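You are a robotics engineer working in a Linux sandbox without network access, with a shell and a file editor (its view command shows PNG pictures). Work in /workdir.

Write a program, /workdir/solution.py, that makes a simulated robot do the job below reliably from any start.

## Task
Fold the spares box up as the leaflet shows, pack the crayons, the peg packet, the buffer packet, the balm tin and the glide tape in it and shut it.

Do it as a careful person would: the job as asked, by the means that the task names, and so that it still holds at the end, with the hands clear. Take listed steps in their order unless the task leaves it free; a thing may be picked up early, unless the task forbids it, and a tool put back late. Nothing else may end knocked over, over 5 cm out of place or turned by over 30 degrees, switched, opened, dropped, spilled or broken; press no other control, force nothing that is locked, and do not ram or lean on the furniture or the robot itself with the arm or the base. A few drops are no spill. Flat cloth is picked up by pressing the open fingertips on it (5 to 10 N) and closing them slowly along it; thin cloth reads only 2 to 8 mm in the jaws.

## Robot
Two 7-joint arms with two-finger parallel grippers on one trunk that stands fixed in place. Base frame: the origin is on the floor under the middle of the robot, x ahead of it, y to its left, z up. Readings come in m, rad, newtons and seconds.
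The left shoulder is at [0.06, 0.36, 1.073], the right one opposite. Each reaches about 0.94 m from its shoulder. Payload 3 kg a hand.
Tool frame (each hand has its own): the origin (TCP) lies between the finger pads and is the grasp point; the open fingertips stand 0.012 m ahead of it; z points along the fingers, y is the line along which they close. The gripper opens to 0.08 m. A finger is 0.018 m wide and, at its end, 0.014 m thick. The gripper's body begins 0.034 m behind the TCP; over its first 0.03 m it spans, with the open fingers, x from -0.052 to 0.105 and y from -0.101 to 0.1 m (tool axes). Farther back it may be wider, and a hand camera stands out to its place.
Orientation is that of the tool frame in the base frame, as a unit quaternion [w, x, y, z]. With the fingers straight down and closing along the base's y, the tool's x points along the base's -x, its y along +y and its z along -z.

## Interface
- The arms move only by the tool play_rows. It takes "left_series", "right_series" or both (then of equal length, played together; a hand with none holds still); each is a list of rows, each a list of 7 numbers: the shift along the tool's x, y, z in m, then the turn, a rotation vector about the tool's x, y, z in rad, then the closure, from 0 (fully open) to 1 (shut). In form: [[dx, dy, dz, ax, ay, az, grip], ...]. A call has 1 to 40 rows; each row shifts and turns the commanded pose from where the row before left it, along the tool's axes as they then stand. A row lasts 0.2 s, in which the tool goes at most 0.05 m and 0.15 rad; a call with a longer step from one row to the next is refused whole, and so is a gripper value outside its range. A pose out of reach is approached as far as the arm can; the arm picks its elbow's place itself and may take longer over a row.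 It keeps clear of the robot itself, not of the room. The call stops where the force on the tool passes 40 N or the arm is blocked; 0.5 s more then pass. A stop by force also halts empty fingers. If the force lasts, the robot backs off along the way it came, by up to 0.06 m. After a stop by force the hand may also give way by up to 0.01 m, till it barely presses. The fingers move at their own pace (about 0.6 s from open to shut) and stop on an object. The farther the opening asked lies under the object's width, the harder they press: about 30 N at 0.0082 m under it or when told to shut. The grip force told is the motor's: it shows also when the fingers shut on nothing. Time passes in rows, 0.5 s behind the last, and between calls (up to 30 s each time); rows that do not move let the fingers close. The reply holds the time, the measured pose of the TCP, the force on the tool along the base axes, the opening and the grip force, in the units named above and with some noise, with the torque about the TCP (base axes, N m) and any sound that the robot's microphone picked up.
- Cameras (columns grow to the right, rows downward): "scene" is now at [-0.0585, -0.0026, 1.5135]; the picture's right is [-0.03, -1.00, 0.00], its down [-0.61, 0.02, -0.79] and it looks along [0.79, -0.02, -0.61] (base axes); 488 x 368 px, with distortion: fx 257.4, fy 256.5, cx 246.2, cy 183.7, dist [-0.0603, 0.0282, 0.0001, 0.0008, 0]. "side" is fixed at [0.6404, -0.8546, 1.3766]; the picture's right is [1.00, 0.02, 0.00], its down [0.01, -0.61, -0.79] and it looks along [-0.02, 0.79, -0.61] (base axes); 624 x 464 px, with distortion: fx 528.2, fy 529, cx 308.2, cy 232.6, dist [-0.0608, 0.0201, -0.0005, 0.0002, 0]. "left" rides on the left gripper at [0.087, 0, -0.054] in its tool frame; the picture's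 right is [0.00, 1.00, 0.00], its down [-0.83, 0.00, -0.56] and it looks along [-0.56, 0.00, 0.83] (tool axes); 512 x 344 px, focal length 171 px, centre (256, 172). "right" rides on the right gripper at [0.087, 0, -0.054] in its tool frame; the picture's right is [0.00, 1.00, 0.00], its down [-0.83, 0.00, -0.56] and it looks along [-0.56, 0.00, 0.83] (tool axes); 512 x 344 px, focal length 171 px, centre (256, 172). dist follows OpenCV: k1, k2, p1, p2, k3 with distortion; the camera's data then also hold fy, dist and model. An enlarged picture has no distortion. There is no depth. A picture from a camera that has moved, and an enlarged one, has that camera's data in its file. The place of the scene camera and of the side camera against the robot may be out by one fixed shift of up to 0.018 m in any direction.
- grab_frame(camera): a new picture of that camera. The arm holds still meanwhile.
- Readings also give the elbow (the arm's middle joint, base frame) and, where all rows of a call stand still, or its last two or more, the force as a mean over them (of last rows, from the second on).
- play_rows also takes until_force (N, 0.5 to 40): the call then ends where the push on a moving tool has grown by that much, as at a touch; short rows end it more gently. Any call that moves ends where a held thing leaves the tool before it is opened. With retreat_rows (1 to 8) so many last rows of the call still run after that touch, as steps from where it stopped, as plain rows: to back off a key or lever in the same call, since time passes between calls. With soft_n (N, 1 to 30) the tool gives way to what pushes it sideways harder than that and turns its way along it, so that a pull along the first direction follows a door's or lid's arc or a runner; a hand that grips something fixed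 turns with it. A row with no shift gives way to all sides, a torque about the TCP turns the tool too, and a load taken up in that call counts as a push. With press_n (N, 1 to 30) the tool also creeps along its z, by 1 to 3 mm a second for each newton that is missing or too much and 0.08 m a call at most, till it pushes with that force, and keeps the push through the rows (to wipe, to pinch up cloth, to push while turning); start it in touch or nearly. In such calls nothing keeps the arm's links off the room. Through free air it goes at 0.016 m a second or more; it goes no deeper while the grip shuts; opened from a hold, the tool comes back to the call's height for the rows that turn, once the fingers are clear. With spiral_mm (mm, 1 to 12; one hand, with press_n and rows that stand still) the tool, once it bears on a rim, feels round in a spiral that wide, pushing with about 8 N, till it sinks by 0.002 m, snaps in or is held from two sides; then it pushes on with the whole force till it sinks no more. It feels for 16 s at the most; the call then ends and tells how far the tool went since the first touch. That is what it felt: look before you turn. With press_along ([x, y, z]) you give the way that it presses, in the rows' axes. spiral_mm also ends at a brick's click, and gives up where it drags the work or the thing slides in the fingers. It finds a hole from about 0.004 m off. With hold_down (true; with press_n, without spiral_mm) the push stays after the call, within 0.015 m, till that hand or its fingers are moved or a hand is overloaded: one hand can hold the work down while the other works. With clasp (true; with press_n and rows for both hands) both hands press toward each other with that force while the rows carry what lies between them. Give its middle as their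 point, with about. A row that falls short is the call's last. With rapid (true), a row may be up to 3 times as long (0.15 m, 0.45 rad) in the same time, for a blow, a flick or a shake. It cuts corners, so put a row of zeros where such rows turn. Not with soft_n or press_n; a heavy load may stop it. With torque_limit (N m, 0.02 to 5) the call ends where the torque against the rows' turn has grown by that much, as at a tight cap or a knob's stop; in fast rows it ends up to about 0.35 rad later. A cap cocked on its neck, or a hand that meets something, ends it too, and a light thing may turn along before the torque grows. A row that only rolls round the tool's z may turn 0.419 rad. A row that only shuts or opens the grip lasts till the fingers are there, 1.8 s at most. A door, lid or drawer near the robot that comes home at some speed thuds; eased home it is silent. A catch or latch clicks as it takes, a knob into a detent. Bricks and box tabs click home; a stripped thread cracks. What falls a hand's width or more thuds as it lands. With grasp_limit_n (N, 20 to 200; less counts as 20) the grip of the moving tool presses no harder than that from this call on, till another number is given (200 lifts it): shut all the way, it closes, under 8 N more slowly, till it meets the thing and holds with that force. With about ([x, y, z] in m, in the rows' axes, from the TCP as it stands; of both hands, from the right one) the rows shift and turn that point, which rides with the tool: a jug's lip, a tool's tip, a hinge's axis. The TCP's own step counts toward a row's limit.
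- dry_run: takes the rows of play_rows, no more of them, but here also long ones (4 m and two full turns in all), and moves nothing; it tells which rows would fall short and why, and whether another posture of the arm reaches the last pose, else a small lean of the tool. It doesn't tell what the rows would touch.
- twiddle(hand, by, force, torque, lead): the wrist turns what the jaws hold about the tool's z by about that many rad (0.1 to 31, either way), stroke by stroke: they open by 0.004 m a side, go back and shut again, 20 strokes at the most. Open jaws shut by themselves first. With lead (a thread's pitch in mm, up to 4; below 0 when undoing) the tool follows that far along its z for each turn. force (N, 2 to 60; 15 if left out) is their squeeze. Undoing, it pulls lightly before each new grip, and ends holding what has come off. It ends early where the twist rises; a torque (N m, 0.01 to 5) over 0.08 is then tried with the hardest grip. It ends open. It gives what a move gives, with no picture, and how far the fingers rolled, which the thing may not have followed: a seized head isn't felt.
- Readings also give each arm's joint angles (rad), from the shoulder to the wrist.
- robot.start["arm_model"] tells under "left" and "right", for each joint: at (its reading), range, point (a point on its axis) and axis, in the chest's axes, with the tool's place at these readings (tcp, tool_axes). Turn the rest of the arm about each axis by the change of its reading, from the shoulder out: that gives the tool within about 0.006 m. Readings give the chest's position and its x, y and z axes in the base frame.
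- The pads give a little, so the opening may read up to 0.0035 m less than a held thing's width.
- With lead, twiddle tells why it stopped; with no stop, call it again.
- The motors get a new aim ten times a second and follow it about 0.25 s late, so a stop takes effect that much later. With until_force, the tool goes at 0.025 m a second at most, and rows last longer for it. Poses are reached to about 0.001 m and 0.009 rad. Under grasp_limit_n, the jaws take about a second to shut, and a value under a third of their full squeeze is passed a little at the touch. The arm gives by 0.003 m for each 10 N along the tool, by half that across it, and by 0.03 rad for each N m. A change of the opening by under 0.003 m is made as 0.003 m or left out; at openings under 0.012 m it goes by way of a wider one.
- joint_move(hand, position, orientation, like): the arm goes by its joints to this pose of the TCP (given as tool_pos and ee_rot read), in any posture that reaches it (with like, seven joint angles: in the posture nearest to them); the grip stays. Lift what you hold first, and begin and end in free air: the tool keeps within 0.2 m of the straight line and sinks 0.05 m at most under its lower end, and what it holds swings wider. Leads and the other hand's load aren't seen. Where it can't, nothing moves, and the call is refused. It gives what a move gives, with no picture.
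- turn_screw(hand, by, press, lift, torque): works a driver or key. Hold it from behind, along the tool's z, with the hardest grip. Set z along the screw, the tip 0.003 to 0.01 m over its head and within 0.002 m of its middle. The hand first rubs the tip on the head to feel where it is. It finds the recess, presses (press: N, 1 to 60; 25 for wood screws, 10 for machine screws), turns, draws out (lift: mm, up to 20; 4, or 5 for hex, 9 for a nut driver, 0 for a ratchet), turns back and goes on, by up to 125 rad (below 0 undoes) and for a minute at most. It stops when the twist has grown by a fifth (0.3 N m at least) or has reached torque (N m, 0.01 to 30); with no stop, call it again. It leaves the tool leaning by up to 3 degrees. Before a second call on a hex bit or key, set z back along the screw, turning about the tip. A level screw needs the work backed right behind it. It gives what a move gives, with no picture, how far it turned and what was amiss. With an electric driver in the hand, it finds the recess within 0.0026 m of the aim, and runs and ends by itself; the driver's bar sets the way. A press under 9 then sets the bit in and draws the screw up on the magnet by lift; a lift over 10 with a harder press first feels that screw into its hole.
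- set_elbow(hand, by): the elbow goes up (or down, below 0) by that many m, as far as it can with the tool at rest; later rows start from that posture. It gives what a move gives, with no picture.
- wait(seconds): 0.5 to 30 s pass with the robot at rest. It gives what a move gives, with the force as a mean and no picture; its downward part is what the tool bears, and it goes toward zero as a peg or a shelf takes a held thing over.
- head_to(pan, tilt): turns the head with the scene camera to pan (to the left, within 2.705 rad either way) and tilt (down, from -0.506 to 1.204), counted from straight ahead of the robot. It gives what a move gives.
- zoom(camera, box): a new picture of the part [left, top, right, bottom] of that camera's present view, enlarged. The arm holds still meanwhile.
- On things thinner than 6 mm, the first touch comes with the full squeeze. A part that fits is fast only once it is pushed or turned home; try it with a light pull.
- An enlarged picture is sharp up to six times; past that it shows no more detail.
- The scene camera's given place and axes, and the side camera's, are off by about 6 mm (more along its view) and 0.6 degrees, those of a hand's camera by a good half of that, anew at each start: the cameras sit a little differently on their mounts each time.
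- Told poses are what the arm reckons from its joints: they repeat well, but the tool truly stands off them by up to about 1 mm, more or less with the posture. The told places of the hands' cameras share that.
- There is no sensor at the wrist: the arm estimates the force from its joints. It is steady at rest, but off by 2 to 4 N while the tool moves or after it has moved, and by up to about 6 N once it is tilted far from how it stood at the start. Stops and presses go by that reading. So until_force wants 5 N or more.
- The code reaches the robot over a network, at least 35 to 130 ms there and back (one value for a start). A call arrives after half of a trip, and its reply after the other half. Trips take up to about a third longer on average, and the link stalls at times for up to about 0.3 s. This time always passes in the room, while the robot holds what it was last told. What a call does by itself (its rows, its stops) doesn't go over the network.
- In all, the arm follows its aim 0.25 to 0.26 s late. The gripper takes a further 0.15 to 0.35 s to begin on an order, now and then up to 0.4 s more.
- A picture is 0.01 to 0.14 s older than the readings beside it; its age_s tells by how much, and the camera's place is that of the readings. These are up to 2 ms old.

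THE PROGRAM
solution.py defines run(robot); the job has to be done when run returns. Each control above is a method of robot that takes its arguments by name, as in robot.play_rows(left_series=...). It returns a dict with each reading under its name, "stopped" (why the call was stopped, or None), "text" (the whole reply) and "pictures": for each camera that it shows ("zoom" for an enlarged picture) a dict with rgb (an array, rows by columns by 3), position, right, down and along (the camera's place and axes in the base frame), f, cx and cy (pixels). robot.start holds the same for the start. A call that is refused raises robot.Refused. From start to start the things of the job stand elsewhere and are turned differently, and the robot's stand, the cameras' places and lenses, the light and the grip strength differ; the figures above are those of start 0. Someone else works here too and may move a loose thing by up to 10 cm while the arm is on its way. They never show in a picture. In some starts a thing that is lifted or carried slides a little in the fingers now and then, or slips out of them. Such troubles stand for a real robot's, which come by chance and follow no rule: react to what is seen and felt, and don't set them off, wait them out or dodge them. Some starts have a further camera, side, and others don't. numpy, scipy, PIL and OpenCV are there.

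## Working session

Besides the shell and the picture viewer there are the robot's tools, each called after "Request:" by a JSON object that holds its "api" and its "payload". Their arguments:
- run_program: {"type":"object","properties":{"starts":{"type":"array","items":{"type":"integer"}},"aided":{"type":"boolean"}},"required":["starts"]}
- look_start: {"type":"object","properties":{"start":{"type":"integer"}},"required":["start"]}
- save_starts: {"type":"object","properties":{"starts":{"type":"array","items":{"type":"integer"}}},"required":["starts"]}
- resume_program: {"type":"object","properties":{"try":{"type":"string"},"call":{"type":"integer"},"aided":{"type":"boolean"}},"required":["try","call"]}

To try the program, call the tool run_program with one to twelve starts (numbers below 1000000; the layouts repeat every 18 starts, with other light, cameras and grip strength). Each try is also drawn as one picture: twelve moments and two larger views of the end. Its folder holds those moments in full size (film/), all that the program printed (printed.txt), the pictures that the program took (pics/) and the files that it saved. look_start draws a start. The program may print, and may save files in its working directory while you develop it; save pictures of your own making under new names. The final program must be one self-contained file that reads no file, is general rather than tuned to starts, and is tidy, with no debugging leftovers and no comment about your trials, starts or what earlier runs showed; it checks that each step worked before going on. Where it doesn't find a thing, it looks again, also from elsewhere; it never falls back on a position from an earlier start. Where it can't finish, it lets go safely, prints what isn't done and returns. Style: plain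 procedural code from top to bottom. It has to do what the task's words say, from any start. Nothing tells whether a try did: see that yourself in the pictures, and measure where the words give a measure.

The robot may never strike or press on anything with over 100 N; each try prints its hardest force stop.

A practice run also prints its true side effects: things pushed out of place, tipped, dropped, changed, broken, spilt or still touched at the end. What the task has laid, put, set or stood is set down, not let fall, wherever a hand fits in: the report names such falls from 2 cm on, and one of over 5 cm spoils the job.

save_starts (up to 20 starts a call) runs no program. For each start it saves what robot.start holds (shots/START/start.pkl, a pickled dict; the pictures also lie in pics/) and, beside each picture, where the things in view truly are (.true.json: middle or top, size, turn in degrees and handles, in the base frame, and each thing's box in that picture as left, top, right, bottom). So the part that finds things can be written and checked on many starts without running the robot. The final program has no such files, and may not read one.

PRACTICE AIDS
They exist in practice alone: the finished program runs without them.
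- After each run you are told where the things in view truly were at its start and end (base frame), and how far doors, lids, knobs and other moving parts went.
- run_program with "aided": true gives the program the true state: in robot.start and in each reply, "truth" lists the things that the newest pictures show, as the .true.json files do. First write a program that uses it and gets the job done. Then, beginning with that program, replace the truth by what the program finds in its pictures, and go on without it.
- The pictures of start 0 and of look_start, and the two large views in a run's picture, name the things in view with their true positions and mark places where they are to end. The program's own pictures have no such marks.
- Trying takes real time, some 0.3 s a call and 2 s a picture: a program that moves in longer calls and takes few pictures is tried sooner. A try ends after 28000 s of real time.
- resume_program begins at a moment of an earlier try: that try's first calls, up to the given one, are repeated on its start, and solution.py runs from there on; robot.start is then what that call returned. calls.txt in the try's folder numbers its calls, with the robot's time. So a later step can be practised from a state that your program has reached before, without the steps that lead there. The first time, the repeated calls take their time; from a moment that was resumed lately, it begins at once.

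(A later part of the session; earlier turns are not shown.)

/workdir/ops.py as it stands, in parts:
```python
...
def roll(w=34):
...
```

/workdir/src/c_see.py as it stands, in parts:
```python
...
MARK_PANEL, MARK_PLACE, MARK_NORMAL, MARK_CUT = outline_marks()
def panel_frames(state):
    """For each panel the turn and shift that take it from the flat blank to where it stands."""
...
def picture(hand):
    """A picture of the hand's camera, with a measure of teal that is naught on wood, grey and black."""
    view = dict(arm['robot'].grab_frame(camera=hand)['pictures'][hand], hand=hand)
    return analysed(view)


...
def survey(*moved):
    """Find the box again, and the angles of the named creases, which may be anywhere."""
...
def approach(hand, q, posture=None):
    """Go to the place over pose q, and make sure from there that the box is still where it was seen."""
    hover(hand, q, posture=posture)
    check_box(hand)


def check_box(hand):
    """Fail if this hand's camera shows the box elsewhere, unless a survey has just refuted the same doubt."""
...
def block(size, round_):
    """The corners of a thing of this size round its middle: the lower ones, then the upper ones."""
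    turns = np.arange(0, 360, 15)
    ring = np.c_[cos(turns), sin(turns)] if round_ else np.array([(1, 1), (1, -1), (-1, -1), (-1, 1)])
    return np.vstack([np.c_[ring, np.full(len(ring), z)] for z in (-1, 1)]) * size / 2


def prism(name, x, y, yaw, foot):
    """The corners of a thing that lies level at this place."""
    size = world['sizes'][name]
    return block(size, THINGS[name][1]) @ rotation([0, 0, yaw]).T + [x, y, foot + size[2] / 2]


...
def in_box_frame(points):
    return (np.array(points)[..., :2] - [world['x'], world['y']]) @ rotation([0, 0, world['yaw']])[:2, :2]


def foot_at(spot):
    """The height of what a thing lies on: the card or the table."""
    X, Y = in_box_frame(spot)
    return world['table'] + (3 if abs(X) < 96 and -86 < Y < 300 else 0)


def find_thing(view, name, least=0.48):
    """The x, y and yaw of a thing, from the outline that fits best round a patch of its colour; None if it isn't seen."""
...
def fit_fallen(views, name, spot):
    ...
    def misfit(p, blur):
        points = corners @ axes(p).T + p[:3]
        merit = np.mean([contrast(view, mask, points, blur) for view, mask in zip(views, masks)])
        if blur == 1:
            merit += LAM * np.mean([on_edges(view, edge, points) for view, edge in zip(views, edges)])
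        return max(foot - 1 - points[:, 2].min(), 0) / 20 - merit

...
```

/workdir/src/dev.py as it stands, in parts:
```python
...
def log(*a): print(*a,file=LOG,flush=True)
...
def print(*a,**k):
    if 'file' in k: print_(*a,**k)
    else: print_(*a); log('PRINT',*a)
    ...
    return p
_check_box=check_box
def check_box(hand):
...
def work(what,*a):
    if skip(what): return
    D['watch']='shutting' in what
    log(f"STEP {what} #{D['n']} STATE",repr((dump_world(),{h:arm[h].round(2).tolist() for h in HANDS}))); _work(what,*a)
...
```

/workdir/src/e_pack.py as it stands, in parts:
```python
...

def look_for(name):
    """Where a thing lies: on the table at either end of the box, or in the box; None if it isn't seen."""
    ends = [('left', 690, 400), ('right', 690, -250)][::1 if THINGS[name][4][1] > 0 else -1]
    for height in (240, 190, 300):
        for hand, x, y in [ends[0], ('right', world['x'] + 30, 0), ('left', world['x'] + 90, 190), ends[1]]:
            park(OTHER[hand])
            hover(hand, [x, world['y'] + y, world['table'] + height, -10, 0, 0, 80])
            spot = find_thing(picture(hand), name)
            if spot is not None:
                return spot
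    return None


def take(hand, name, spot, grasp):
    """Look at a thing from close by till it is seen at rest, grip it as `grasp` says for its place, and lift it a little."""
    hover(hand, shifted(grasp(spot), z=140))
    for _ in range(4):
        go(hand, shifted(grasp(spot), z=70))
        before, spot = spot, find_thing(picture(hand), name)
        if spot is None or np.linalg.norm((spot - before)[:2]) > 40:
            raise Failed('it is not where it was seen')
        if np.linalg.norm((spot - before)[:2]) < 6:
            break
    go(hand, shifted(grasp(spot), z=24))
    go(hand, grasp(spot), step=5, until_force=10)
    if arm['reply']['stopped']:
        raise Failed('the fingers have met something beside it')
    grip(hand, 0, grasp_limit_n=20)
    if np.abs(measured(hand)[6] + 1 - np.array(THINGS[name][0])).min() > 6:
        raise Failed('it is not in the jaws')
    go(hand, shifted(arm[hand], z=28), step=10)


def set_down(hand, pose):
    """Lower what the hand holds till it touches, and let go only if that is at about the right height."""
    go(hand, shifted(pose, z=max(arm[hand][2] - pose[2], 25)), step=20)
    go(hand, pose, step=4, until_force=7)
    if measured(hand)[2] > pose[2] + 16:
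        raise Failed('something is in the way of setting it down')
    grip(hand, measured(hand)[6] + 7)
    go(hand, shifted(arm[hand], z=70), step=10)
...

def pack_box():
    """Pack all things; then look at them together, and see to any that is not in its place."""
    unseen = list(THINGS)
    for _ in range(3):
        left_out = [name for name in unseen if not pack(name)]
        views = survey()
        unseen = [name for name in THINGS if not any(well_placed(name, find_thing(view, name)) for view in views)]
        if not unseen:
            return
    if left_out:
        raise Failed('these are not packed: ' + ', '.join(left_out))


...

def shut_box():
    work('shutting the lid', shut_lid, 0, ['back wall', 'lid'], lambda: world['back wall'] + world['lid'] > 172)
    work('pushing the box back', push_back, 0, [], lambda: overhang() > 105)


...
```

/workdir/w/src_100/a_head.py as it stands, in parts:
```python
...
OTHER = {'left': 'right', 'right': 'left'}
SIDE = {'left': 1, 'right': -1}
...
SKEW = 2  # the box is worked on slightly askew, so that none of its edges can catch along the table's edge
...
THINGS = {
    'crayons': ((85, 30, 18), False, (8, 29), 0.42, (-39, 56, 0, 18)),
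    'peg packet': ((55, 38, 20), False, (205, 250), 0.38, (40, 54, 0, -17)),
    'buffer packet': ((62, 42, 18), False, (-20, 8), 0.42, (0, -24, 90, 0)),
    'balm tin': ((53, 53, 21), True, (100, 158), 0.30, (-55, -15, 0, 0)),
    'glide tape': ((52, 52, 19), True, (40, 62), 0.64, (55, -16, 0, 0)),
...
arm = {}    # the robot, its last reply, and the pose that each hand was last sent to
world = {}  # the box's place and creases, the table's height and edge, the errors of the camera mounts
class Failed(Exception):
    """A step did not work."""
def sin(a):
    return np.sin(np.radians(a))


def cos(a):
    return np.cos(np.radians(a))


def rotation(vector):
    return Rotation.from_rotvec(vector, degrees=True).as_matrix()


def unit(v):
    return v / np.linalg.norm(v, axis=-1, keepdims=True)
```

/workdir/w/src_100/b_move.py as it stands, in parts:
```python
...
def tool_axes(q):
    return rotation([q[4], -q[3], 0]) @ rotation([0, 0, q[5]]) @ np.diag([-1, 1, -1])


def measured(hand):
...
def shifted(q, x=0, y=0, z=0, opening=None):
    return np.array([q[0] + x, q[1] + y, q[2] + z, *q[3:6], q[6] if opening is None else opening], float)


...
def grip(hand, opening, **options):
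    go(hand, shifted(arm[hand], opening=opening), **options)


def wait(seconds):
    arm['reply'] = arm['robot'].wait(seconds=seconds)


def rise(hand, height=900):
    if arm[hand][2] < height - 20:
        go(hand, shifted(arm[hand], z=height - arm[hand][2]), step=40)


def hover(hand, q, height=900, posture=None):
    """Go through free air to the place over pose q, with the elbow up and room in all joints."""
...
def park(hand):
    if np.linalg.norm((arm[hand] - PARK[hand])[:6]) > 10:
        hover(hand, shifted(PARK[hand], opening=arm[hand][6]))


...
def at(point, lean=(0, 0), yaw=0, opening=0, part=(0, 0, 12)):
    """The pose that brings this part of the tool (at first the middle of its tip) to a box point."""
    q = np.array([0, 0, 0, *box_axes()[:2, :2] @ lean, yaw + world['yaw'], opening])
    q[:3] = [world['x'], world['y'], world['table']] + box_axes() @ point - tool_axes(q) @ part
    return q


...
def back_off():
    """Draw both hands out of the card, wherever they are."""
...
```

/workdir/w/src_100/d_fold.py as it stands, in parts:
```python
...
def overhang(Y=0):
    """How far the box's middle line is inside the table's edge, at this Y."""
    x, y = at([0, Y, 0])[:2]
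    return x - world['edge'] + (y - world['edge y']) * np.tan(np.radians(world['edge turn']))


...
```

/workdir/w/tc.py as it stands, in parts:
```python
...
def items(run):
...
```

View /workdir/w/m.png

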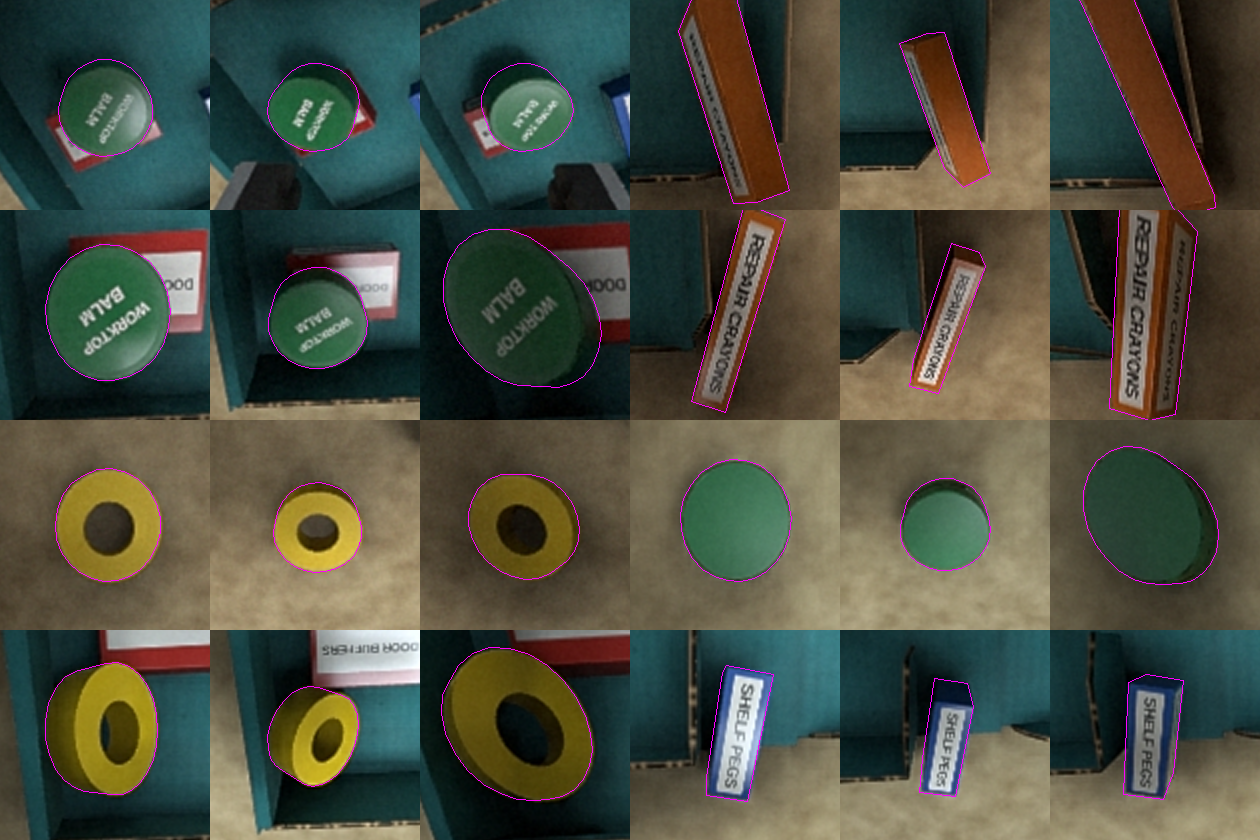

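```bash
cd /workdir && sed -i 's/merit += LAM \*/merit += 2 */' src/c_see.py && python3 - <<'E'
f='src/e_pack.py'
s=open(f).read()
i=s.index('def look_for('); j=s.index('def pack_box(')
new='''def look_for(name):
    """Where a thing lies: on the table at either end of the box, or in the box; None if it isn't seen."""
    ends = [('left', 690, 400), ('right', 690, -250)][::1 if THINGS[name][4][1] > 0 else -1]
    for height, least in ((240, 0.48), (190, 0.4), (300, 0.33)):
        for hand, x, y in [ends[0], ('right', world['x'] + 30, 0), ('left', world['x'] + 90, 190), ends[1]]:
            park(OTHER[hand])
            hover(hand, [x, world['y'] + y, world['table'] + height, -10, 0, 0, 80])
            spot = find_thing(picture(hand), name, least)
            if spot is not None:
                return spot
    return None


def from_shoulder(hand, spot):
    """How far off a place is for this arm, and in which direction."""
    x, y = spot[:2] - [60, 360 * SIDE[hand]]
    return np.hypot(x, y), np.degrees(np.arctan2(y, x))


def study(hand, name, spot):
    """The middle and the axes of a thing that may have fallen, from four views round it."""
    views = []
    for offset in ((76, 0), (-15, 0), (100, 85), (100, -85)):
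        distance, outward = from_shoulder(hand, spot[:2] + offset)
        place = spot[:2] + offset - max(distance - 730, 0) * np.array([cos(outward), sin(outward)])
        hover(hand, [*place, world['table'] + 130, -10, 0, 0, 80], world['table'] + 130)
        views.append(picture(hand))
        if len(views) == 1 and (seen := find_thing(views[0], name, 0.3)) is not None:
            spot = seen
    middle, axes, merit = fit_fallen(views, name, spot)
    if merit < 1.3:
        raise Failed('it is not where it was seen')
    return middle, axes


def level_spot(name, middle, axes):
    """The x, y and yaw of a thing that lies flat or on a long side on the card or the table; else None."""
    size, round_ = THINGS[name][:2]
    for up in (2,) if round_ else (2, 1):
        if abs(axes[2, up]) > cos(9) and middle[2] - size[up] / 2 < foot_at(middle) + 7:
            world['sizes'][name] = size[0], size[3 - up], size[up]
            return np.array([*middle[:2], np.degrees(np.arctan2(axes[1, 0], axes[0, 0]))])
    return None


def obstacles(name):
    """Points on the rims of the card and on the tops of the other things."""
    turns, shifts = panel_frames(world)
    points = [np.einsum('nij,nj->ni', turns[MARK_PANEL], MARK_PLACE) + shifts[MARK_PANEL]]
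    for other, spot in world['things'].items():
        if other != name:
            top = prism(other, *spot, foot_at(spot)).reshape(2, -1, 3)[1]
            rim = np.linspace(top, np.roll(top, 1, axis=0), 48 // len(top)).reshape(-1, 3)
            points += [rim, (rim + top.mean(axis=0)) / 2]
    return np.vstack(points)


def clearance(q, width, points):
    """How near these points or the table come to the hand on its way to pose q, with a thing this wide in its jaws."""
    axes = tool_axes(q)
    x, y, z = ((points - q[:3]) @ axes).T
    outside = q[6] / 2 + np.interp(-z, (3, 18), (14, 26))
    fingers = np.max([np.abs(x) - 10, np.abs(y) - outside, width / 2 - 6 - np.abs(y), z - 12], axis=0)
    body = np.max([x - 105, -52 - x, np.abs(y) - 101, z + 34], axis=0)
    corners = np.array([(9, q[6] / 2 + 14, 12), (-9, q[6] / 2 + 14, 12), (105, 101, -34), (-52, 101, -34)])
    lowest = q[2] + (corners @ [axes[2, 0], -abs(axes[2, 1]), axes[2, 2]]).min()
    return min(fingers.min(), body.min(), lowest - world['table'] - 1)


def shut_on(hand, pose, widths):
    """Come down round a thing, grip it, and lift it a little."""
    axis = tool_axes(pose)[:, 2]
    go(hand, shifted(pose, *-56 * axis))
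    go(hand, shifted(pose, *-24 * axis), step=8)
    go(hand, pose, step=5, until_force=10)
    if arm['reply']['stopped']:
        raise Failed('the fingers have met something beside it')
    grip(hand, 0, grasp_limit_n=20)
    if np.abs(measured(hand)[6] + 1 - np.array(widths)).min() > 6:
        raise Failed('it is not in the jaws')
    go(hand, shifted(arm[hand], z=28), step=10)


def take(hand, name, spot, grasp):
    """Look at a thing from close by till it is seen at rest, and pick it up as `grasp` says for its place."""
    hover(hand, shifted(grasp(spot), z=140))
    for _ in range(4):
        go(hand, shifted(grasp(spot), z=70))
        before, spot = spot, find_thing(picture(hand), name)
        if spot is None or np.linalg.norm((spot - before)[:2]) > 40:
            raise Failed('it is not where it was seen')
        if np.linalg.norm((spot - before)[:2]) < 6:
            break
    shut_on(hand, grasp(spot), THINGS[name][0])


def set_down(hand, pose):
    """Lower what the hand holds till it touches, and let go only if that is at about the right height."""
    go(hand, shifted(pose, z=max(arm[hand][2] - pose[2], 25)), step=20)
    go(hand, pose, step=4, until_force=7)
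    if measured(hand)[2] > pose[2] + 16:
        raise Failed('something is in the way of setting it down')
    grip(hand, measured(hand)[6] + 7)
    go(hand, shifted(arm[hand], z=70), step=10)


def grasp_pose(spot, turn, lean, offset, opening):
    """Fingers beside a thing, `offset` from its middle in the direction `turn`, and leaning that way."""
    way = np.array([cos(turn), sin(turn)])
    q = np.array([0, 0, 0, *lean * way, turn, min(opening, 80)])
    q[:3] = [*spot[:2] + offset * way, foot_at(spot) + 12.5] - 7 * tool_axes(q)[:, 2]
    return q


def free_place(hand, name):
    """A place on the table at this hand's end of the box, well away from the card and the other things."""
    points = obstacles(name)[:, :2]
    places = [np.array([x, SIDE[hand] * y]) for x in (760, 700, 640) for y in (340, 410, 480)]
    return max(places, key=lambda place: min(85, np.linalg.norm(points - place, axis=1).min()))


def fetch(hand, name, spot):
    """Take a thing that is too far off for an upright hand with a leaning one, and set it down nearer."""
    size, round_ = THINGS[name][:2]

    def grasp(place):
        distance, outward = from_shoulder(hand, place)
        pitch = 90 if size[0] < 70 else 180
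        turn = outward if round_ else outward + (place[2] - outward + pitch / 2) % pitch - pitch / 2
        camera_up = SIDE[hand] * (turn - outward) > -25
        q = grasp_pose(place, turn, 20 if not camera_up else 38 if distance < 875 else 42, min(886 - distance, 0), 80)
        q[5] -= 180 * SIDE[hand] * camera_up
        return q

    take(hand, name, spot, grasp)
    set_down(hand, np.r_[free_place(hand, name), arm[hand][2] - 27.5, arm[hand][3:]])


def plain_grasp(hand, name, spot, mishaps):
    """A grip that suits the thing's place in the box and has room for the fingers, or None. Mishaps vary it."""
    _, round_, _, _, (_, _, yaw, offset) = THINGS[name]
    yaw, width, points = -SIDE[hand] * yaw, world['sizes'][name][1], obstacles(name)
    turns = -SIDE[hand] * np.roll((0, 90, 45, -45), -(mishaps // 2)) if round_ else [(spot[2] - yaw + 90) % 180 - 90]
    poses = (grasp_pose(spot, yaw + turn, 0, offset, width + gap) for turn in turns for gap in (16, 11)[mishaps % 2:])
    return next((q for q in poses if clearance(q, width, points) > 2), None)


def put(hand, name, spot, mishaps):
    """Carry a thing to its place, squarely over the wall and clear of the table's edge; or back, if that is barred."""
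    X, Y, yaw, offset = THINGS[name][4]
    yaw *= -SIDE[hand]

    def grasp(place):
        pose = plain_grasp(hand, name, place, mishaps)
        if pose is None:
            raise Failed('the fingers have no room beside it')
        return pose

    take(hand, name, spot, grasp)
    source = shifted(arm[hand], z=-28)
    slot = at([X + offset * cos(yaw), Y + offset * sin(yaw), 11], yaw=yaw)
    start = in_box_frame(source)[1]
    route = [(20, min(start, 370)), (10, Y)] if start > 320 else [(35, -140), (35, -50)] if start < -110 else []
    try:
        go(hand, shifted(source, z=64), step=15)
        go(hand, *[np.r_[at([*point, 71])[:3], slot[3:]] for point in route], shifted(slot, z=60), step=25)
        check_box(hand)
        set_down(hand, slot)
    except Failed:
        wait(1)
        if measured(hand)[6] > 12:
            go(hand, shifted(arm[hand], z=slot[2] + 60 - arm[hand][2]), step=10)
            set_down(hand, source)
        raise


def any_grasp(name, middle, axes):
    """The best grip on a thing that lies anyhow, with the width that it holds; None if the fingers fit nowhere."""
    size, round_ = THINGS[name][:2]
    if round_:
        level = unit(np.cross(axes[:, 2], [0.001, 0, 1]))
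        ways = [(rotation(turn * axes[:, 2]) @ level, size[0], np.zeros(3)) for turn in range(0, 180, 10)]
    else:
        ways = [(axes[:, i], size[i], axes[:, j] * offset * (size[j] / 2 - 9))
                for i in range(3) for j in range(3) if i != j and size[i] < 70 for offset in np.linspace(-1, 1, 7)]
    points, choices = obstacles(name), []
    for closing, width, offset in ways:
        closing = closing * np.copysign(1, closing[1])
        slope, yaw = np.degrees([np.arcsin(np.clip(closing[2], -1, 1)), np.arctan2(-closing[0], closing[1])])
        for gap in (16, 10) if abs(slope) < 28 else ():
            q = np.array([0, 0, 0, *slope * unit(closing[:2]), yaw, width + gap])
            q[:3] = middle + offset - 9 * tool_axes(q)[:, 2]
            room = clearance(q, width, points)
            if room > 1.5:
                choices.append((min(room, 6) + (gap - abs(slope) - np.linalg.norm(offset)) / 8, q, width))
    return max(choices, key=lambda choice: choice[0])[1:] if choices else None


def lift_out(hand, name, middle, axes, pose, width):
    """Pick a thing up as it lies, and set it down as level as the hand allows: on the open lid or on the table."""
    corners = (block(*THINGS[name][:2]) @ axes.T + middle - pose[:3]) @ tool_axes(pose)
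    normal = axes[:, 2] @ tool_axes(pose)
    tilt = np.degrees(np.arctan(normal[0] / normal[2])) if abs(normal[1]) < 0.7 else 0
    X, Y = in_box_frame(middle)
    points, lid = obstacles(name), at([0, 215, 0])[:2]
    on_lid_free = np.linalg.norm(points[points[:, 2] > world['table'] + 12, :2] - lid, axis=1).min() > 70
    place = lid if abs(X) < 96 and -86 < Y < 305 and on_lid_free else free_place(hand, name)
    for most in (45, 35, 25, 15, 0):
        goal = np.array([*place, 0, *np.clip(tilt, -most, most) * np.array([cos(pose[5]), sin(pose[5])]), pose[5], 0])
        goal[2] = foot_at(place) - 1 - (corners @ tool_axes(goal)[2]).min()
        if clearance(shifted(goal, opening=width + 7), width, points) > 2:
            break
    hover(hand, shifted(pose, *-100 * tool_axes(pose)[:, 2]))
    shut_on(hand, pose, [width])
    height = world['table'] + 66 - (corners @ tool_axes(pose)[2]).min()
    go(hand, shifted(arm[hand], z=height - arm[hand][2]), step=10)
    go(hand, shifted(goal, z=66), step=25)
    set_down(hand, goal)


def drag(hand, name, top, goal, heading, turn=0):
    """Slide a thing to this x and y and turn it on the way, with the fingertips on this point of its top."""
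    def ends(yaw, opening):
        yaw = (yaw + 90) % 180 - 90
        return np.array([[*top[:2], top[2] + 12, 0, 0, yaw, opening], [*goal, top[2] + 12, 0, 0, yaw + turn, opening]])

    points = obstacles(name)
    choices = [ends(heading + 90, 18)] + [ends(yaw, 0) for yaw in range(0, 180, 15)]
    start, finish = max(choices, key=lambda pair: min(3, *(clearance(shifted(q, z=6), 0, points) for q in pair)))
    approach(hand, start)
    go(hand, shifted(start, z=45), step=20)
    go(hand, shifted(start, z=-8), step=3, until_force=5)
    lower = measured(hand)[2] - 1.5 - start[2]
    go(hand, shifted(start, z=lower), shifted(finish, z=lower), step=4)
    go(hand, shifted(arm[hand], z=10), step=4)


def nudge(hand, name, spot):
    """Slide a thing that lies in the box to its place: the fingers may not fit beside it."""
    _, round_, _, _, (X, Y, yaw, _) = THINGS[name]
    turn = 0 if round_ else (world['yaw'] + yaw - spot[2] + 90) % 180 - 90
    drag(hand, name, np.r_[spot[:2], foot_at(spot) + world['sizes'][name][2]], at([X, Y, 0])[:2], spot[2], turn)


def drag_free(hand, name, middle, axes):
    """Slide a thing away from what it leans on or lies against, but not toward the table's edge."""
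    points = obstacles(name)
    points = points[points[:, 2] > world['table'] + 12, :2]

    def room(goal):
        gaps = [np.linalg.norm(points - point, axis=1).min() for point in np.linspace(middle[:2], goal, 8)]
        return gaps[-1] + min(gaps)

    goals = [middle[:2] + 30 * np.array([cos(turn), sin(turn)]) for turn in range(0, 360, 15)]
    goal = max((goal for goal in goals if goal[0] > min(middle[0] - 1, world['edge'] + 40)), key=room)
    top = middle[2] + (np.array(THINGS[name][0]) / 2 / np.maximum(np.abs(axes[2]), 0.01)).min()
    drag(hand, name, np.r_[middle[:2], top], goal, np.degrees(np.arctan2(axes[1, 0], axes[0, 0])))


def well_placed(name, spot):
    """Whether a thing lies near its own place, and clear of where the wings and the flap come down."""
    if spot is None:
        return False
    X, Y = in_box_frame(prism(name, *spot, 0)).T
    return np.linalg.norm(in_box_frame(spot) - THINGS[name][4][:2]) < 14 and np.abs(X).max() < 88 and Y.min() > -66


def move_on(hand, name, spot, mishaps, attempt):
    """Do what brings a thing nearer to its place, and tell whether it has been set down there."""
    if from_shoulder(hand, spot)[0] > 775 or spot[0] > 815:
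        fetch(hand, name, spot)
        return False
    if mishaps:
        middle, axes = study(hand, name, spot)
        spot = level_spot(name, middle, axes)
        if spot is None or plain_grasp(hand, name, spot, mishaps) is None:
            grasp = any_grasp(name, middle, axes)
            if grasp and attempt % 4 < 3:
                lift_out(hand, name, middle, axes, *grasp)
            else:
                drag_free(hand, name, middle, axes)
            survey()
            return False
    elif (np.abs(in_box_frame(spot)) < 82).all() and attempt < 3:
        nudge(hand, name, spot)
        return True
    put(hand, name, spot, mishaps)
    return True


def pack(name):
    """Put a thing in its place, looking for it anew after each mishap; tell whether it is there."""
    spot, mishaps, at_rest = look_for(name), 0, True
    for attempt in range(12):
        if spot is None or well_placed(name, spot) and at_rest:
            break
        hand = 'left' if spot[1] > world['y'] + 130 else 'right'
        park(OTHER[hand])
        try:
            at_rest = move_on(hand, name, spot, mishaps, attempt)
            rise(hand)
            spot = find_thing(picture(hand), name)
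        except Failed as why:
            print(f'Broke off while packing the {name}: {why}')
            back_off()
            survey()
            spot, mishaps, at_rest = None, mishaps + 1, False
        if spot is None:
            spot = look_for(name)
    if spot is not None:
        world['things'][name] = spot
    return well_placed(name, spot)


'''
s=s[:i]+new+s[j:]
s=s.replace('''def shut_box():
''','''def shut_box():
    work('bringing the box back into its lane', lambda: None, 53, [],
         lambda: abs(overhang() - 53) < 9 and abs(world['yaw'] - world['edge turn'] - SKEW) < 3)
''')
open(f,'w').write(s)
d=open('src/dev.py').read()
if '_fit_fallen' not in d:
    d=d.replace("_check_box=check_box","""_fit_fallen=fit_fallen
def fit_fallen(views,name,spot):
    m,A,sc=r=_fit_fallen(views,name,spot); t=D['T'].get(name)
    if t:
        t=t[1]; c=np.array(t['centre'])*1000
        pickle.dump(dict(views=[{k:v for k,v in w.items() if k not in('smooth','teal','purity')} for w in views],world=dict(world),name=name,spot=spot,things={k:v[1] for k,v in D['T'].items() if k in THINGS}),open(f"fall_{name[:3]}_{D['n']}.pkl",'wb'))
        log(f"STUDY #{D['n']}",name,in_box_frame(c),f"z{c[2]-740:.0f} tilt {t['tilt']} | {np.degrees(np.arccos(abs(A[2,2]))):.0f} err {m-c} spot {spot[:2]-c[:2]} {sc:.2f}")
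    return r
def traced(f):
    def g(*a,**k): log(f"DO {f.__name__} #{D['n']}",*[x for x in a if isinstance(x,str)],a[4] if f.__name__=='lift_out' else ''); return f(*a,**k)
    return g
fetch,put,lift_out,nudge,drag_free=map(traced,(fetch,put,lift_out,nudge,drag_free))
_check_box=check_box""")
    open('src/dev.py','w').write(d)
E
cat > w/loop.py <<'E'
# closed-loop harness: the first carry of each thing ends with the jaws opening on the way; then the program has to cope
global go
rng=np.random.default_rng(SEED)
_go=go; S={'armed':False}
def go(hand,*poses,**o):
    if S['armed'] and o.get('step')==25 and len(poses)==3:
        S['armed']=False
        way=np.vstack([arm[hand],poses]); P=np.vstack([np.linspace(a,b,max(2,int(np.linalg.norm((b-a)[:3])/3)),endpoint=False) for a,b in zip(way,way[1:])])
        B=in_box_frame(P[:,:2]); w=1e-9+np.exp(-((B[:,1]-310)/18)**2)+np.exp(-((B[:,1]-88)/18)**2)+np.exp(-((B[:,1]+80)/18)**2)+0.15*(np.abs(B[:,1])<70)
        i=int(rng.choice(len(P),p=w/w.sum())); j=max(i-7,0); k=min(i+16,len(P)-1); wd=measured(hand)[6]+6
        log('DROP at',B[i])
        _go(hand,*P[6:j:7],P[j],shifted(P[min(j+7,k)],opening=wd),shifted(P[k],opening=wd),step=25); grip(hand,0)
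        raise Failed('test drop')
    return _go(hand,*poses,**o)
for name in THINGS:
    S['armed']=True
    r=pack(name); t=D['T'][name][1]; log('PACKED',name,r,in_box_frame(np.array(t['centre'])*1000),t['tilt'])
S['armed']=False
pack_box(); shut_box()
E
sed 's/SEED/1/' w/loop.py | ./R 097_start23 'pack crayons' vis
```

```text
097_start23 409
```

Request:
{"api": "resume_program", "payload": {"try": "097_start23", "call": 409, "aided": true}}

```text
start 23: the program ran to its end; ended at 1805 s after 645 calls; force stops 0; side effects: spares balm was dropped, not set down; balm tin was let fall 6 cm into its place; picture: runs/105_start23/film.png
truly, at the start (base frame, m): spares box middle [0.726, -0.127, 0.741], turned 12.0 degrees; crayons middle [0.643, 0.333, 0.749], turned -36.0 degrees; spares box inside top [0.726, -0.125, 0.743], turned 12.0 degrees; peg packet middle [0.83, 0.302, 0.75], turned -84.0 degrees; buffer packet middle [0.633, -0.419, 0.749], turned -123.0 degrees; balm tin middle [0.726, -0.42, 0.75], turned -57.0 degrees; glide tape middle [0.836, -0.411, 0.749], turned -99.0 degrees; spares box left front ear middle [0.63, -0.262, 0.741], turned to -0.0 degrees (shut 90.0, open 0.0); spares box left lid wing middle [0.571, 0.068, 0.741], turned to 0.0 degrees (shut 90.0, open 0.0); spares box lid flap middle [0.66, 0.188, 0.741], turned to 0.0 degrees (shut 90.0, open 0.0); spares box lid middle [0.681, 0.088, 0.741], turned to 0.0 degrees (shut 90.0, open 0.0); spares box left side middle [0.607, -0.152, 0.741], turned to 0.0 degrees (shut 90.0, open 0.0); spares box inner wall middle [0.761, -0.293, 0.741], turned to -0.0 degrees (shut 90.0, open 0.0); spares box wall top middle [0.755, -0.265, 0.741], turned to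 -0.0 degrees (shut 90.0, open 0.0); spares box front wall middle [0.75, -0.237, 0.741], turned to -0.0 degrees (shut 90.0, open 0.0); spares box left back ear middle [0.584, -0.043, 0.741], turned to 0.0 degrees (shut 90.0, open 0.0)
truly, at the end (base frame, m): spares box middle [0.648, -0.12, 0.741], turned 1.0 degrees; crayons middle [0.608, -0.066, 0.752], turned 1.0 degrees; spares box inside top [0.648, -0.118, 0.743], turned 1.0 degrees; peg packet middle [0.684, -0.063, 0.753], turned 1.0 degrees; buffer packet middle [0.649, -0.144, 0.752], turned 91.0 degrees; balm tin middle [0.592, -0.136, 0.753], turned -59.0 degrees; spares box wall top middle [0.65, -0.203, 0.793], turned to 79.6 degrees (shut 90.0, open 0.0); spares box front wall middle [0.65, -0.207, 0.767], turned to 89.5 degrees (shut 90.0, open 0.0); spares box inner wall middle [0.65, -0.2, 0.769], turned to 99.4 degrees (shut 90.0, open 0.0); spares box lid flap middle [0.649, -0.195, 0.77], turned to 86.8 degrees (shut 90.0, open 0.0); spares box left front ear middle [0.583, -0.205, 0.767], turned to 89.6 degrees (shut 90.0, open 0.0); spares box lid middle [0.648, -0.113, 0.792], turned to 93.0 degrees (shut 90.0, open 0.0); spares box back wall middle [0.646, -0.032, 0.767], turned to 87.6 degrees (shut 90.0, open 0.0); spares box right back ear middle [0.714, -0.035, 0.767], turned to 89.5 degrees (shut 90.0, open 0.0); spares box right lid wing middle [0.738, -0.114, 0.772], turned to 93.8 degrees (shut 90.0, open 0.0); spares box right side middle [0.744, -0.118, 0.767], turned to 90.9 degrees (shut 90.0, open 0.0)
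truly, parts that move: spares box left front ear turns from 90 (shut) to 0 (open) degrees: -0 at the start, -0 to 89.6 on the way, 89.6 at the end; spares box left lid wing turns from 90 (shut) to 0 (open) degrees: 0 at the start, 0 to 93.1 on the way, 92.9 at the end; spares box lid flap turns from 90 (shut) to 0 (open) degrees: 0 at the start, 0 to 106.3 on the way, 86.8 at the end; spares box lid turns from 90 (shut) to 0 (open) degrees: 0 at the start, 0 to 93.6 on the way, 93 at the end; spares box left side turns from 90 (shut) to 0 (open) degrees: 0 at the start, 0 to 90.4 on the way, 90.4 at the end; spares box inner wall turns from 90 (shut) to 0 (open) degrees: -0 at the start, -0 to 99.7 on the way, 99.4 at the end; spares box wall top turns from 90 (shut) to 0 (open) degrees: -0 at the start, -0 to 79.6 on the way, 79.6 at the end; spares box front wall turns from 90 (shut) to 0 (open) degrees: -0 at the start, -0 to 89.6 on the way, 89.5 at the end
Broke off while packing the crayons: test drop
Broke off while packing the peg packet: stopped in row 20 (left hand): the held thing left the tool; the commanded pose is now the measured one
Broke off while packing the buffer packet: test drop
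Broke off while packing the balm tin: test drop
Broke off while packing the glide tape: test drop
```

```bash
cd /workdir && ./M 'DROP|STUDY|^DO|PACKED|PRINT|FAILED|^!|None' 170 | grep -v 'test drop'
```

```text
== runs/105_start23
DO put #412 left crayons 
DROP at [ 11.4 101.3]
STUDY #445 crayons [-11. 102.1] z12 tilt 0 | 1 err [0.7 1.4 0.1] spot [0.5 1.6] 2.04
DO put #445 right crayons 
!#460 put>set_down R z10.9 w29.4 q[ 39 35 -7 120 10 25 22] F [ 0. -1. 1.] [ 1. -2. 4.] stopped in row 15 (right hand): the force on the tool changed by as much as was ask
PACKED crayons True [-39.4 55.9] 0
DO fetch #467 left peg packet 
DO put #481 left peg packet 
DROP at [10.2 60. ]
!#492 g>put L z71.1 w19.5 q[ 28 24 -14 129 12 28 5] F [ 0. -1. 0.] [4. 0. 1.] stopped in row 20 (left hand): the held thing left the tool
PRINT Broke off while packing the peg packet: stopped in row 20 (left hand): the held thing left the tool
STUDY #513 peg packet [ 52. 374.9] z10 tilt 0 | 1 err [ 2.2 -0.7 0.5] spot [ 1. -0.6] 2.06
DO put #513 left peg packet 
PACKED peg packet True [37. 55.2] 0
DO put #535 right buffer packet 
DROP at [ 35. -90.3]
STUDY #568 buffer packet [ 36.4 -141.2] z9 tilt 180 | 1 err [0.5 1.1 0.9] spot [0.6 1.9] 1.96
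DO put #568 right buffer packet 
PACKED buffer packet True [ 0.7 -25.1] 180
DO put #590 right balm tin 
DROP at [-38.1 -21.6]
THING balm tin [ 523. -143. -55.] None
STUDY #624 balm tin [-50. -20.6] z13 tilt 0 | 2 err [1.3 0.7 0.5] spot [1. 0.1] 1.96
DO drag_free #624 right balm tin 
!#630 drag_free>drag R z24.0 w16.9 q[ 35 28 -8 133 11 20 76] F [ 0. -1. 1.] [ 3. -2. 3.] stopped in row 17 (right hand): the force on the tool changed by as much as was a
STUDY #648 balm tin [-48.6 8.3] z13 tilt 0 | 1 err [ 1. 1.4 -0. ] spot [0.9 1.8] 1.94
DO drag_free #648 right balm tin 
!#654 drag_free>drag R z24.1 w19.6 q[ 33 29 -5 130 6 21 46] F [ 0. -1. 0.] [ 3. -0. 1.] stopped in row 17 (right hand): the force on the tool changed by as much as was as
STUDY #672 balm tin [-51.2 -21.7] z13 tilt 0 | 1 err [1.6 0.6 0.1] spot [1.4 0.4] 1.98
DO drag_free #672 right balm tin 
!#678 drag_free>drag R z23.9 w19.7 q[ 35 28 -8 133 11 20 75] F [ 1. -0. 1.] [ 2. -2. 2.] stopped in row 17 (right hand): the force on the tool changed by as much as was a
STUDY #696 balm tin [-48.9 8.3] z13 tilt 0 | 1 err [1.1 1.7 0.3] spot [0.8 2.3] 1.95
DO drag_free #696 right balm tin 
!#702 drag_free>drag R z23.9 w16.9 q[ 43 29 -13 130 17 22 83] F [-1. -2. 1.] [2. 0. 1.] stopped in row 18 (right hand): the force on the tool changed by as much as was as
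STUDY #720 balm tin [-50.3 -21.8] z13 tilt 0 | 0 err [ 1.6 0.4 -0.4] spot [1.6 0.2] 1.99
DO drag_free #720 right balm tin 
!#726 drag_free>drag R z23.9 w16.8 q[ 34 27 -7 133 10 20 81] F [-1. -0. 1.] [ 4. -0. 2.] stopped in row 17 (right hand): the force on the tool changed by as much as was a
STUDY #744 balm tin [-48.1 7.2] z13 tilt 0 | 1 err [ 1.3 1.1 -0.2] spot [0.9 0.7] 1.98
DO drag_free #744 right balm tin 
!#750 drag_free>drag R z24.0 w16.9 q[ 35 29 -6 130 8 21 54] F [ 1. -1. 1.] [2. 0. 2.] stopped in row 17 (right hand): the force on the tool changed by as much as was aske
STUDY #768 balm tin [-49.1 -19.6] z13 tilt 0 | 1 err [ 1.1 0.6 -0.2] spot [ 1. -0.5] 1.92
DO drag_free #768 right balm tin 
!#774 drag_free>drag R z24.0 w16.8 q[ 38 28 -11 132 14 21 105] F [ 1. -1. 0.] [ 3. -1. 2.] stopped in row 17 (right hand): the force on the tool changed by as much as was
STUDY #792 balm tin [-50.1 -50.5] z13 tilt 0 | 1 err [ 0.6 1.2 -0. ] spot [0.9 1.5] 1.87
DO drag_free #792 right balm tin 
!#798 drag_free>drag R z23.9 w16.9 q[ 34 27 -10 135 14 19 100] F [-1. -1. 1.] [ 1. -2. 2.] stopped in row 18 (right hand): the force on the tool changed by as much as was
STUDY #816 balm tin [-50.2 -21.5] z13 tilt 0 | 0 err [ 1.3 0.7 -0.4] spot [1.4 0.6] 1.98
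DO drag_free #816 right balm tin 
!#822 drag_free>drag R z23.9 w17.8 q[ 39 28 -12 133 15 21 100] F [ 1. -1. 0.] [ 0. -3. 7.] stopped in row 17 (right hand): the force on the tool changed by as much as was
STUDY #840 balm tin [-50.2 8.5] z13 tilt 0 | 1 err [1.7 1. 0. ] spot [1.2 1.5] 1.96
DO drag_free #840 right balm tin 
!#846 drag_free>drag R z24.0 w16.9 q[ 14 29 12 130 -16 22 -49] F [-0. -0. 1.] [2. 1. 2.] stopped in row 18 (right hand): the force on the tool changed by as much as was a
STUDY #864 balm tin [-51.2 -20.9] z13 tilt 0 | 1 err [0.9 0.7 0.1] spot [0.9 0.9] 1.95
DO drag_free #864 right balm tin 
!#870 drag_free>drag R z23.9 w16.9 q[ 36 28 -9 133 13 20 70] F [ 1. -1. 1.] [ 1. -0. 2.] stopped in row 17 (right hand): the force on the tool changed by as much as was a
PACKED balm tin False [-50.4 6.6] 0
DO fetch #882 right glide tape 
DO put #896 right glide tape 
DROP at [ 35. -83.]
THING glide tape [ 642. -172. 2.] None
THING glide tape [ 642. -172. 2.] None
STUDY #934 glide tape [ 67.7 -51.9] z29 tilt 90 | 86 err [1.7 1.6 2.4] spot [-1.4 -5.7] 2.11
DO drag_free #934 right glide tape 
!#940 drag_free>drag R z54.8 w17.5 q[ 28 35 -10 112 10 34 46] F [ 0. -0. 1.] [ 3. -1. 4.] stopped in row 18 (right hand): the force on the tool changed by as much as was 
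STUDY #958 glide tape [ 66.5 -17.1] z12 tilt 180 | 3 err [1.2 0.9 1.9] spot [-0.1 1.6] 2.27
DO put #958 right glide tape 
PACKED glide tape True [ 53.5 -15.7] 180
THING crayons [532. -70. 1.] None
THING balm tin [ 522. -116. -58.] None
DO nudge #994 right balm tin 
!#999 nudge>drag R z23.6 w16.8 q[ 42 29 -12 130 15 22 104] F [ 1. -1. -0.] [ 0. -2. 10.] stopped in row 18 (right hand): the force on the tool changed by as much as was a
```

```bash
cd /workdir && python3 - <<'E'
f='src/e_pack.py'
s=open(f).read()
i=s.index('def move_on('); j=s.index('def pack(')
s=s[:i]+'''def move_on(hand, name, spot, mishaps, attempt):
    """Do what brings a thing nearer to its place, and tell whether it has been set down there."""
    if from_shoulder(hand, spot)[0] > 775 or spot[0] > 815:
        fetch(hand, name, spot)
        return False
    if not mishaps and (np.abs(in_box_frame(spot)) < 82).all() and attempt < 3:
        nudge(hand, name, spot)
        return True
    if mishaps:
        middle, axes = study(hand, name, spot)
        spot = level_spot(name, middle, axes)
    if not mishaps or spot is not None and plain_grasp(hand, name, spot, mishaps) is not None:
        put(hand, name, spot, mishaps)
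        return True
    if spot is not None and 3 < off_place(name, spot) < 32 and attempt % 3:
        nudge(hand, name, spot)
    elif (grasp := any_grasp(name, middle, axes)) and attempt % 4 < 3:
        lift_out(hand, name, middle, axes, *grasp)
    else:
        drag_free(hand, name, middle, axes)
    survey()
    return False


'''+s[j:]
s=s.replace('''def well_placed(name, spot):''','''def off_place(name, spot):
    return np.linalg.norm(in_box_frame(spot) - THINGS[name][4][:2])


def well_placed(name, spot):''')
s=s.replace("return np.linalg.norm(in_box_frame(spot) - THINGS[name][4][:2]) < 14 and","return off_place(name, spot) < 14 and")
s=s.replace("for gap in (16, 11)[mishaps % 2:])","for gap in (16, 11, 8)[mishaps % 2:])")
open(f,'w').write(s)
E
sed -i 's/^pack_box(); shut_box()/if SHUT: pack_box(); shut_box()/' w/loop.py
cat > L <<'E'
#!/bin/bash
# L seed run shut
sed -e "s/SEED/$1/" -e "s/SHUT/${3:-0}/" w/loop.py | ./R $2 'pack crayons' vis
E
cat > Q <<'E'
#!/bin/bash
./M 'DROP|STUDY|^DO|PACKED|PRINT|FAILED|^!' 150 | grep -v -e 'test drop' -e 'changed by' -e 'drag_free>drag' -e 'nudge>drag' -e '>set_down.*stopped in row' | sed -e 's/q\[[^]]*\]//'
E
chmod +x L Q; ./L 2 097_start28
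```

```text
097_start28 394
```

Request:
{"api": "resume_program", "payload": {"try": "097_start28", "call": 394, "aided": true}}

```text
start 28: the program ran to its end; ended at 1497 s after 461 calls; force stops 0; side effects: none; picture: runs/106_start28/film.png
truly, at the start (base frame, m): spares box middle [0.7, -0.141, 0.741], turned 13.0 degrees; crayons middle [0.633, 0.312, 0.749], turned -14.0 degrees; spares box inside top [0.7, -0.139, 0.743], turned 13.0 degrees; peg packet middle [0.859, 0.352, 0.75], turned -85.0 degrees; buffer packet middle [0.643, -0.421, 0.749], turned -119.0 degrees; balm tin middle [0.728, -0.405, 0.75], turned -76.0 degrees; glide tape middle [0.911, -0.278, 0.749], turned -112.0 degrees; spares box left lid wing middle [0.541, 0.051, 0.741], turned to 0.0 degrees (shut 90.0, open 0.0); spares box left front ear middle [0.606, -0.278, 0.741], turned to -0.0 degrees (shut 90.0, open 0.0); spares box left back ear middle [0.556, -0.059, 0.741], turned to 0.0 degrees (shut 90.0, open 0.0); spares box lid middle [0.651, 0.073, 0.741], turned to 0.0 degrees (shut 90.0, open 0.0); spares box lid flap middle [0.628, 0.173, 0.741], turned to 0.0 degrees (shut 90.0, open 0.0); spares box left side middle [0.581, -0.168, 0.741], turned to 0.0 degrees (shut 90.0, open 0.0); spares box wall top middle [0.731, -0.279, 0.741], turned to -0.0 degrees (shut 90.0, open 0.0); spares box front wall middle [0.725, -0.25, 0.741], turned to -0.0 degrees (shut 90.0, open 0.0); spares box inner wall middle [0.738, -0.306, 0.741], turned to -0.0 degrees (shut 90.0, open 0.0)
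truly, at the end (base frame, m): spares box middle [0.558, -0.179, 0.741], turned 2.0 degrees; crayons middle [0.517, -0.127, 0.752], turned 2.0 degrees; spares box inside top [0.558, -0.177, 0.743], turned 2.0 degrees; peg packet middle [0.596, -0.125, 0.753], turned 2.0 degrees; buffer packet middle [0.557, -0.203, 0.752], turned -89.0 degrees; balm tin middle [0.503, -0.196, 0.753], turned -69.0 degrees; glide tape middle [0.614, -0.194, 0.752], turned 48.0 degrees; spares box wall top middle [0.561, -0.263, 0.793], turned to 80.2 degrees (shut 90.0, open 0.0); spares box right side middle [0.654, -0.175, 0.767], turned to 91.4 degrees (shut 90.0, open 0.0); spares box inner wall middle [0.561, -0.259, 0.769], turned to 98.9 degrees (shut 90.0, open 0.0); spares box front wall middle [0.561, -0.266, 0.767], turned to 89.5 degrees (shut 90.0, open 0.0); spares box right back ear middle [0.622, -0.091, 0.766], turned to 86.1 degrees (shut 90.0, open 0.0); spares box left front ear middle [0.495, -0.265, 0.766], turned to 89.6 degrees (shut 90.0, open 0.0); spares box left side middle [0.462, -0.183, 0.767], turned to 91.4 degrees (shut 90.0, open 0.0); spares box left back ear middle [0.488, -0.096, 0.766], turned to 85.8 degrees (shut 90.0, open 0.0); spares box back wall middle [0.554, -0.067, 0.741], turned to 0.0 degrees (shut 90.0, open 0.0)
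truly, parts that move: spares box left lid wing turns from 90 (shut) to 0 (open) degrees: 0 at the start, 0 to 92.7 on the way, 92.7 at the end; spares box left front ear turns from 90 (shut) to 0 (open) degrees: -0 at the start, -0 to 89.6 on the way, 89.6 at the end; spares box left back ear turns from 90 (shut) to 0 (open) degrees: 0 at the start, 0 to 85.9 on the way, 85.8 at the end; spares box lid turns from 90 (shut) to 0 (open) degrees: 0 at the start, 0 to 0 on the way, -0 at the end; spares box lid flap turns from 90 (shut) to 0 (open) degrees: 0 at the start, 0 to 71.7 on the way, 67.8 at the end; spares box left side turns from 90 (shut) to 0 (open) degrees: 0 at the start, 0 to 91.4 on the way, 91.4 at the end; spares box wall top turns from 90 (shut) to 0 (open) degrees: -0 at the start, -0 to 80.2 on the way, 80.2 at the end; spares box front wall turns from 90 (shut) to 0 (open) degrees: -0 at the start, -0 to 89.5 on the way, 89.5 at the end
Broke off while packing the crayons: test drop
Broke off while packing the peg packet: test drop
Broke off while packing the buffer packet: test drop
Broke off while packing the balm tin: test drop
Broke off while packing the glide tape: it is not where it was seen
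Broke off while packing the glide tape: test drop
```

```bash
cd /workdir && ./Q; ./L 3 097_start28
```

```text
== runs/106_start28
DO put #397 left crayons 
DROP at [ 18. 306.6]
STUDY #429 crayons [ -0.9 267.7] z12 tilt 180 | 0 err [-0.3 1.6 0.5] spot [-0.7 1.7] 2.14
DO lift_out #429 left crayons [523.3 143.2 761.3 -0. 0.1 4.1 40. ]
STUDY #459 crayons [ 32.6 215.7] z12 tilt 180 | 1 err [-0.1 1. 0.5] spot [-0.5 0.9] 2.17
DO put #459 left crayons 
PACKED crayons True [-39.5 55.7] 180
DO fetch #481 left peg packet 
DO put #497 left peg packet 
DROP at [ 18. 306.8]
STUDY #529 peg packet [ 33.1 279.9] z13 tilt 0 | 1 err [-0.1 1. 0.3] spot [-0.3 0.8] 2.15
DO drag_free #529 left peg packet 
STUDY #553 peg packet [ 33.4 279.7] z13 tilt 0 | 1 err [-0.8 1.6 0.6] spot [-0.9 1.4] 2.14
DO drag_free #553 left peg packet 
STUDY #577 peg packet [ 31.7 280. ] z13 tilt 0 | 1 err [-0.1 1.6 0.1] spot [-0.1 1.2] 2.13
DO drag_free #577 left peg packet 
STUDY #601 peg packet [ 24.2 260.6] z13 tilt 0 | 1 err [-0.6 1.1 0. ] spot [-1. 0.9] 2.03
DO put #601 left peg packet 
PACKED peg packet True [39. 53.9] 0
DO put #623 right buffer packet 
DROP at [ 35. -53.]
STUDY #658 buffer packet [ 34.8 -57.2] z34 tilt 59 | 58 err [ 0.1 -0.1 1. ] spot [-4.4 -2.9] 2.18
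DO lift_out #658 right buffer packet [ 595. -235.1 784. 0.5 0. -88. 58. ]
STUDY #688 buffer packet [ -0.5 220. ] z12 tilt 0 | 2 err [-0.5 0.6 1.3] spot [-1. 0.8] 2.25
DO put #688 left buffer packet 
PACKED buffer packet True [ 0.1 -24.2] 0
DO put #710 right balm tin 
DROP at [ 35. -93.4]
STUDY #743 balm tin [ 36.1 -168.9] z10 tilt 180 | 0 err [-0.5 -0.2 -0.4] spot [-0.5 -0.2] 1.98
DO put #743 right balm tin 
PACKED balm tin True [-55.9 -14.2] 180
DO fetch #765 right glide tape 
PRINT Broke off while packing the glide tape: it is not where it was seen
DO fetch #780 right glide tape 
STUDY #803 glide tape [ 201.6 -165.6] z9 tilt 0 | 1 err [-1.5 -0.9 2.3] spot [-1.1 -1.5] 2.00
DO put #803 right glide tape 
DROP at [ 35. -71.]
STUDY #836 glide tape [ 68. -16.2] z12 tilt 180 | 3 err [-0.3 -0.3 2.6] spot [-1.1 0.6] 2.29
DO put #836 right glide tape 
PACKED glide tape True [ 55. -15.6] 180
097_start28 394
```

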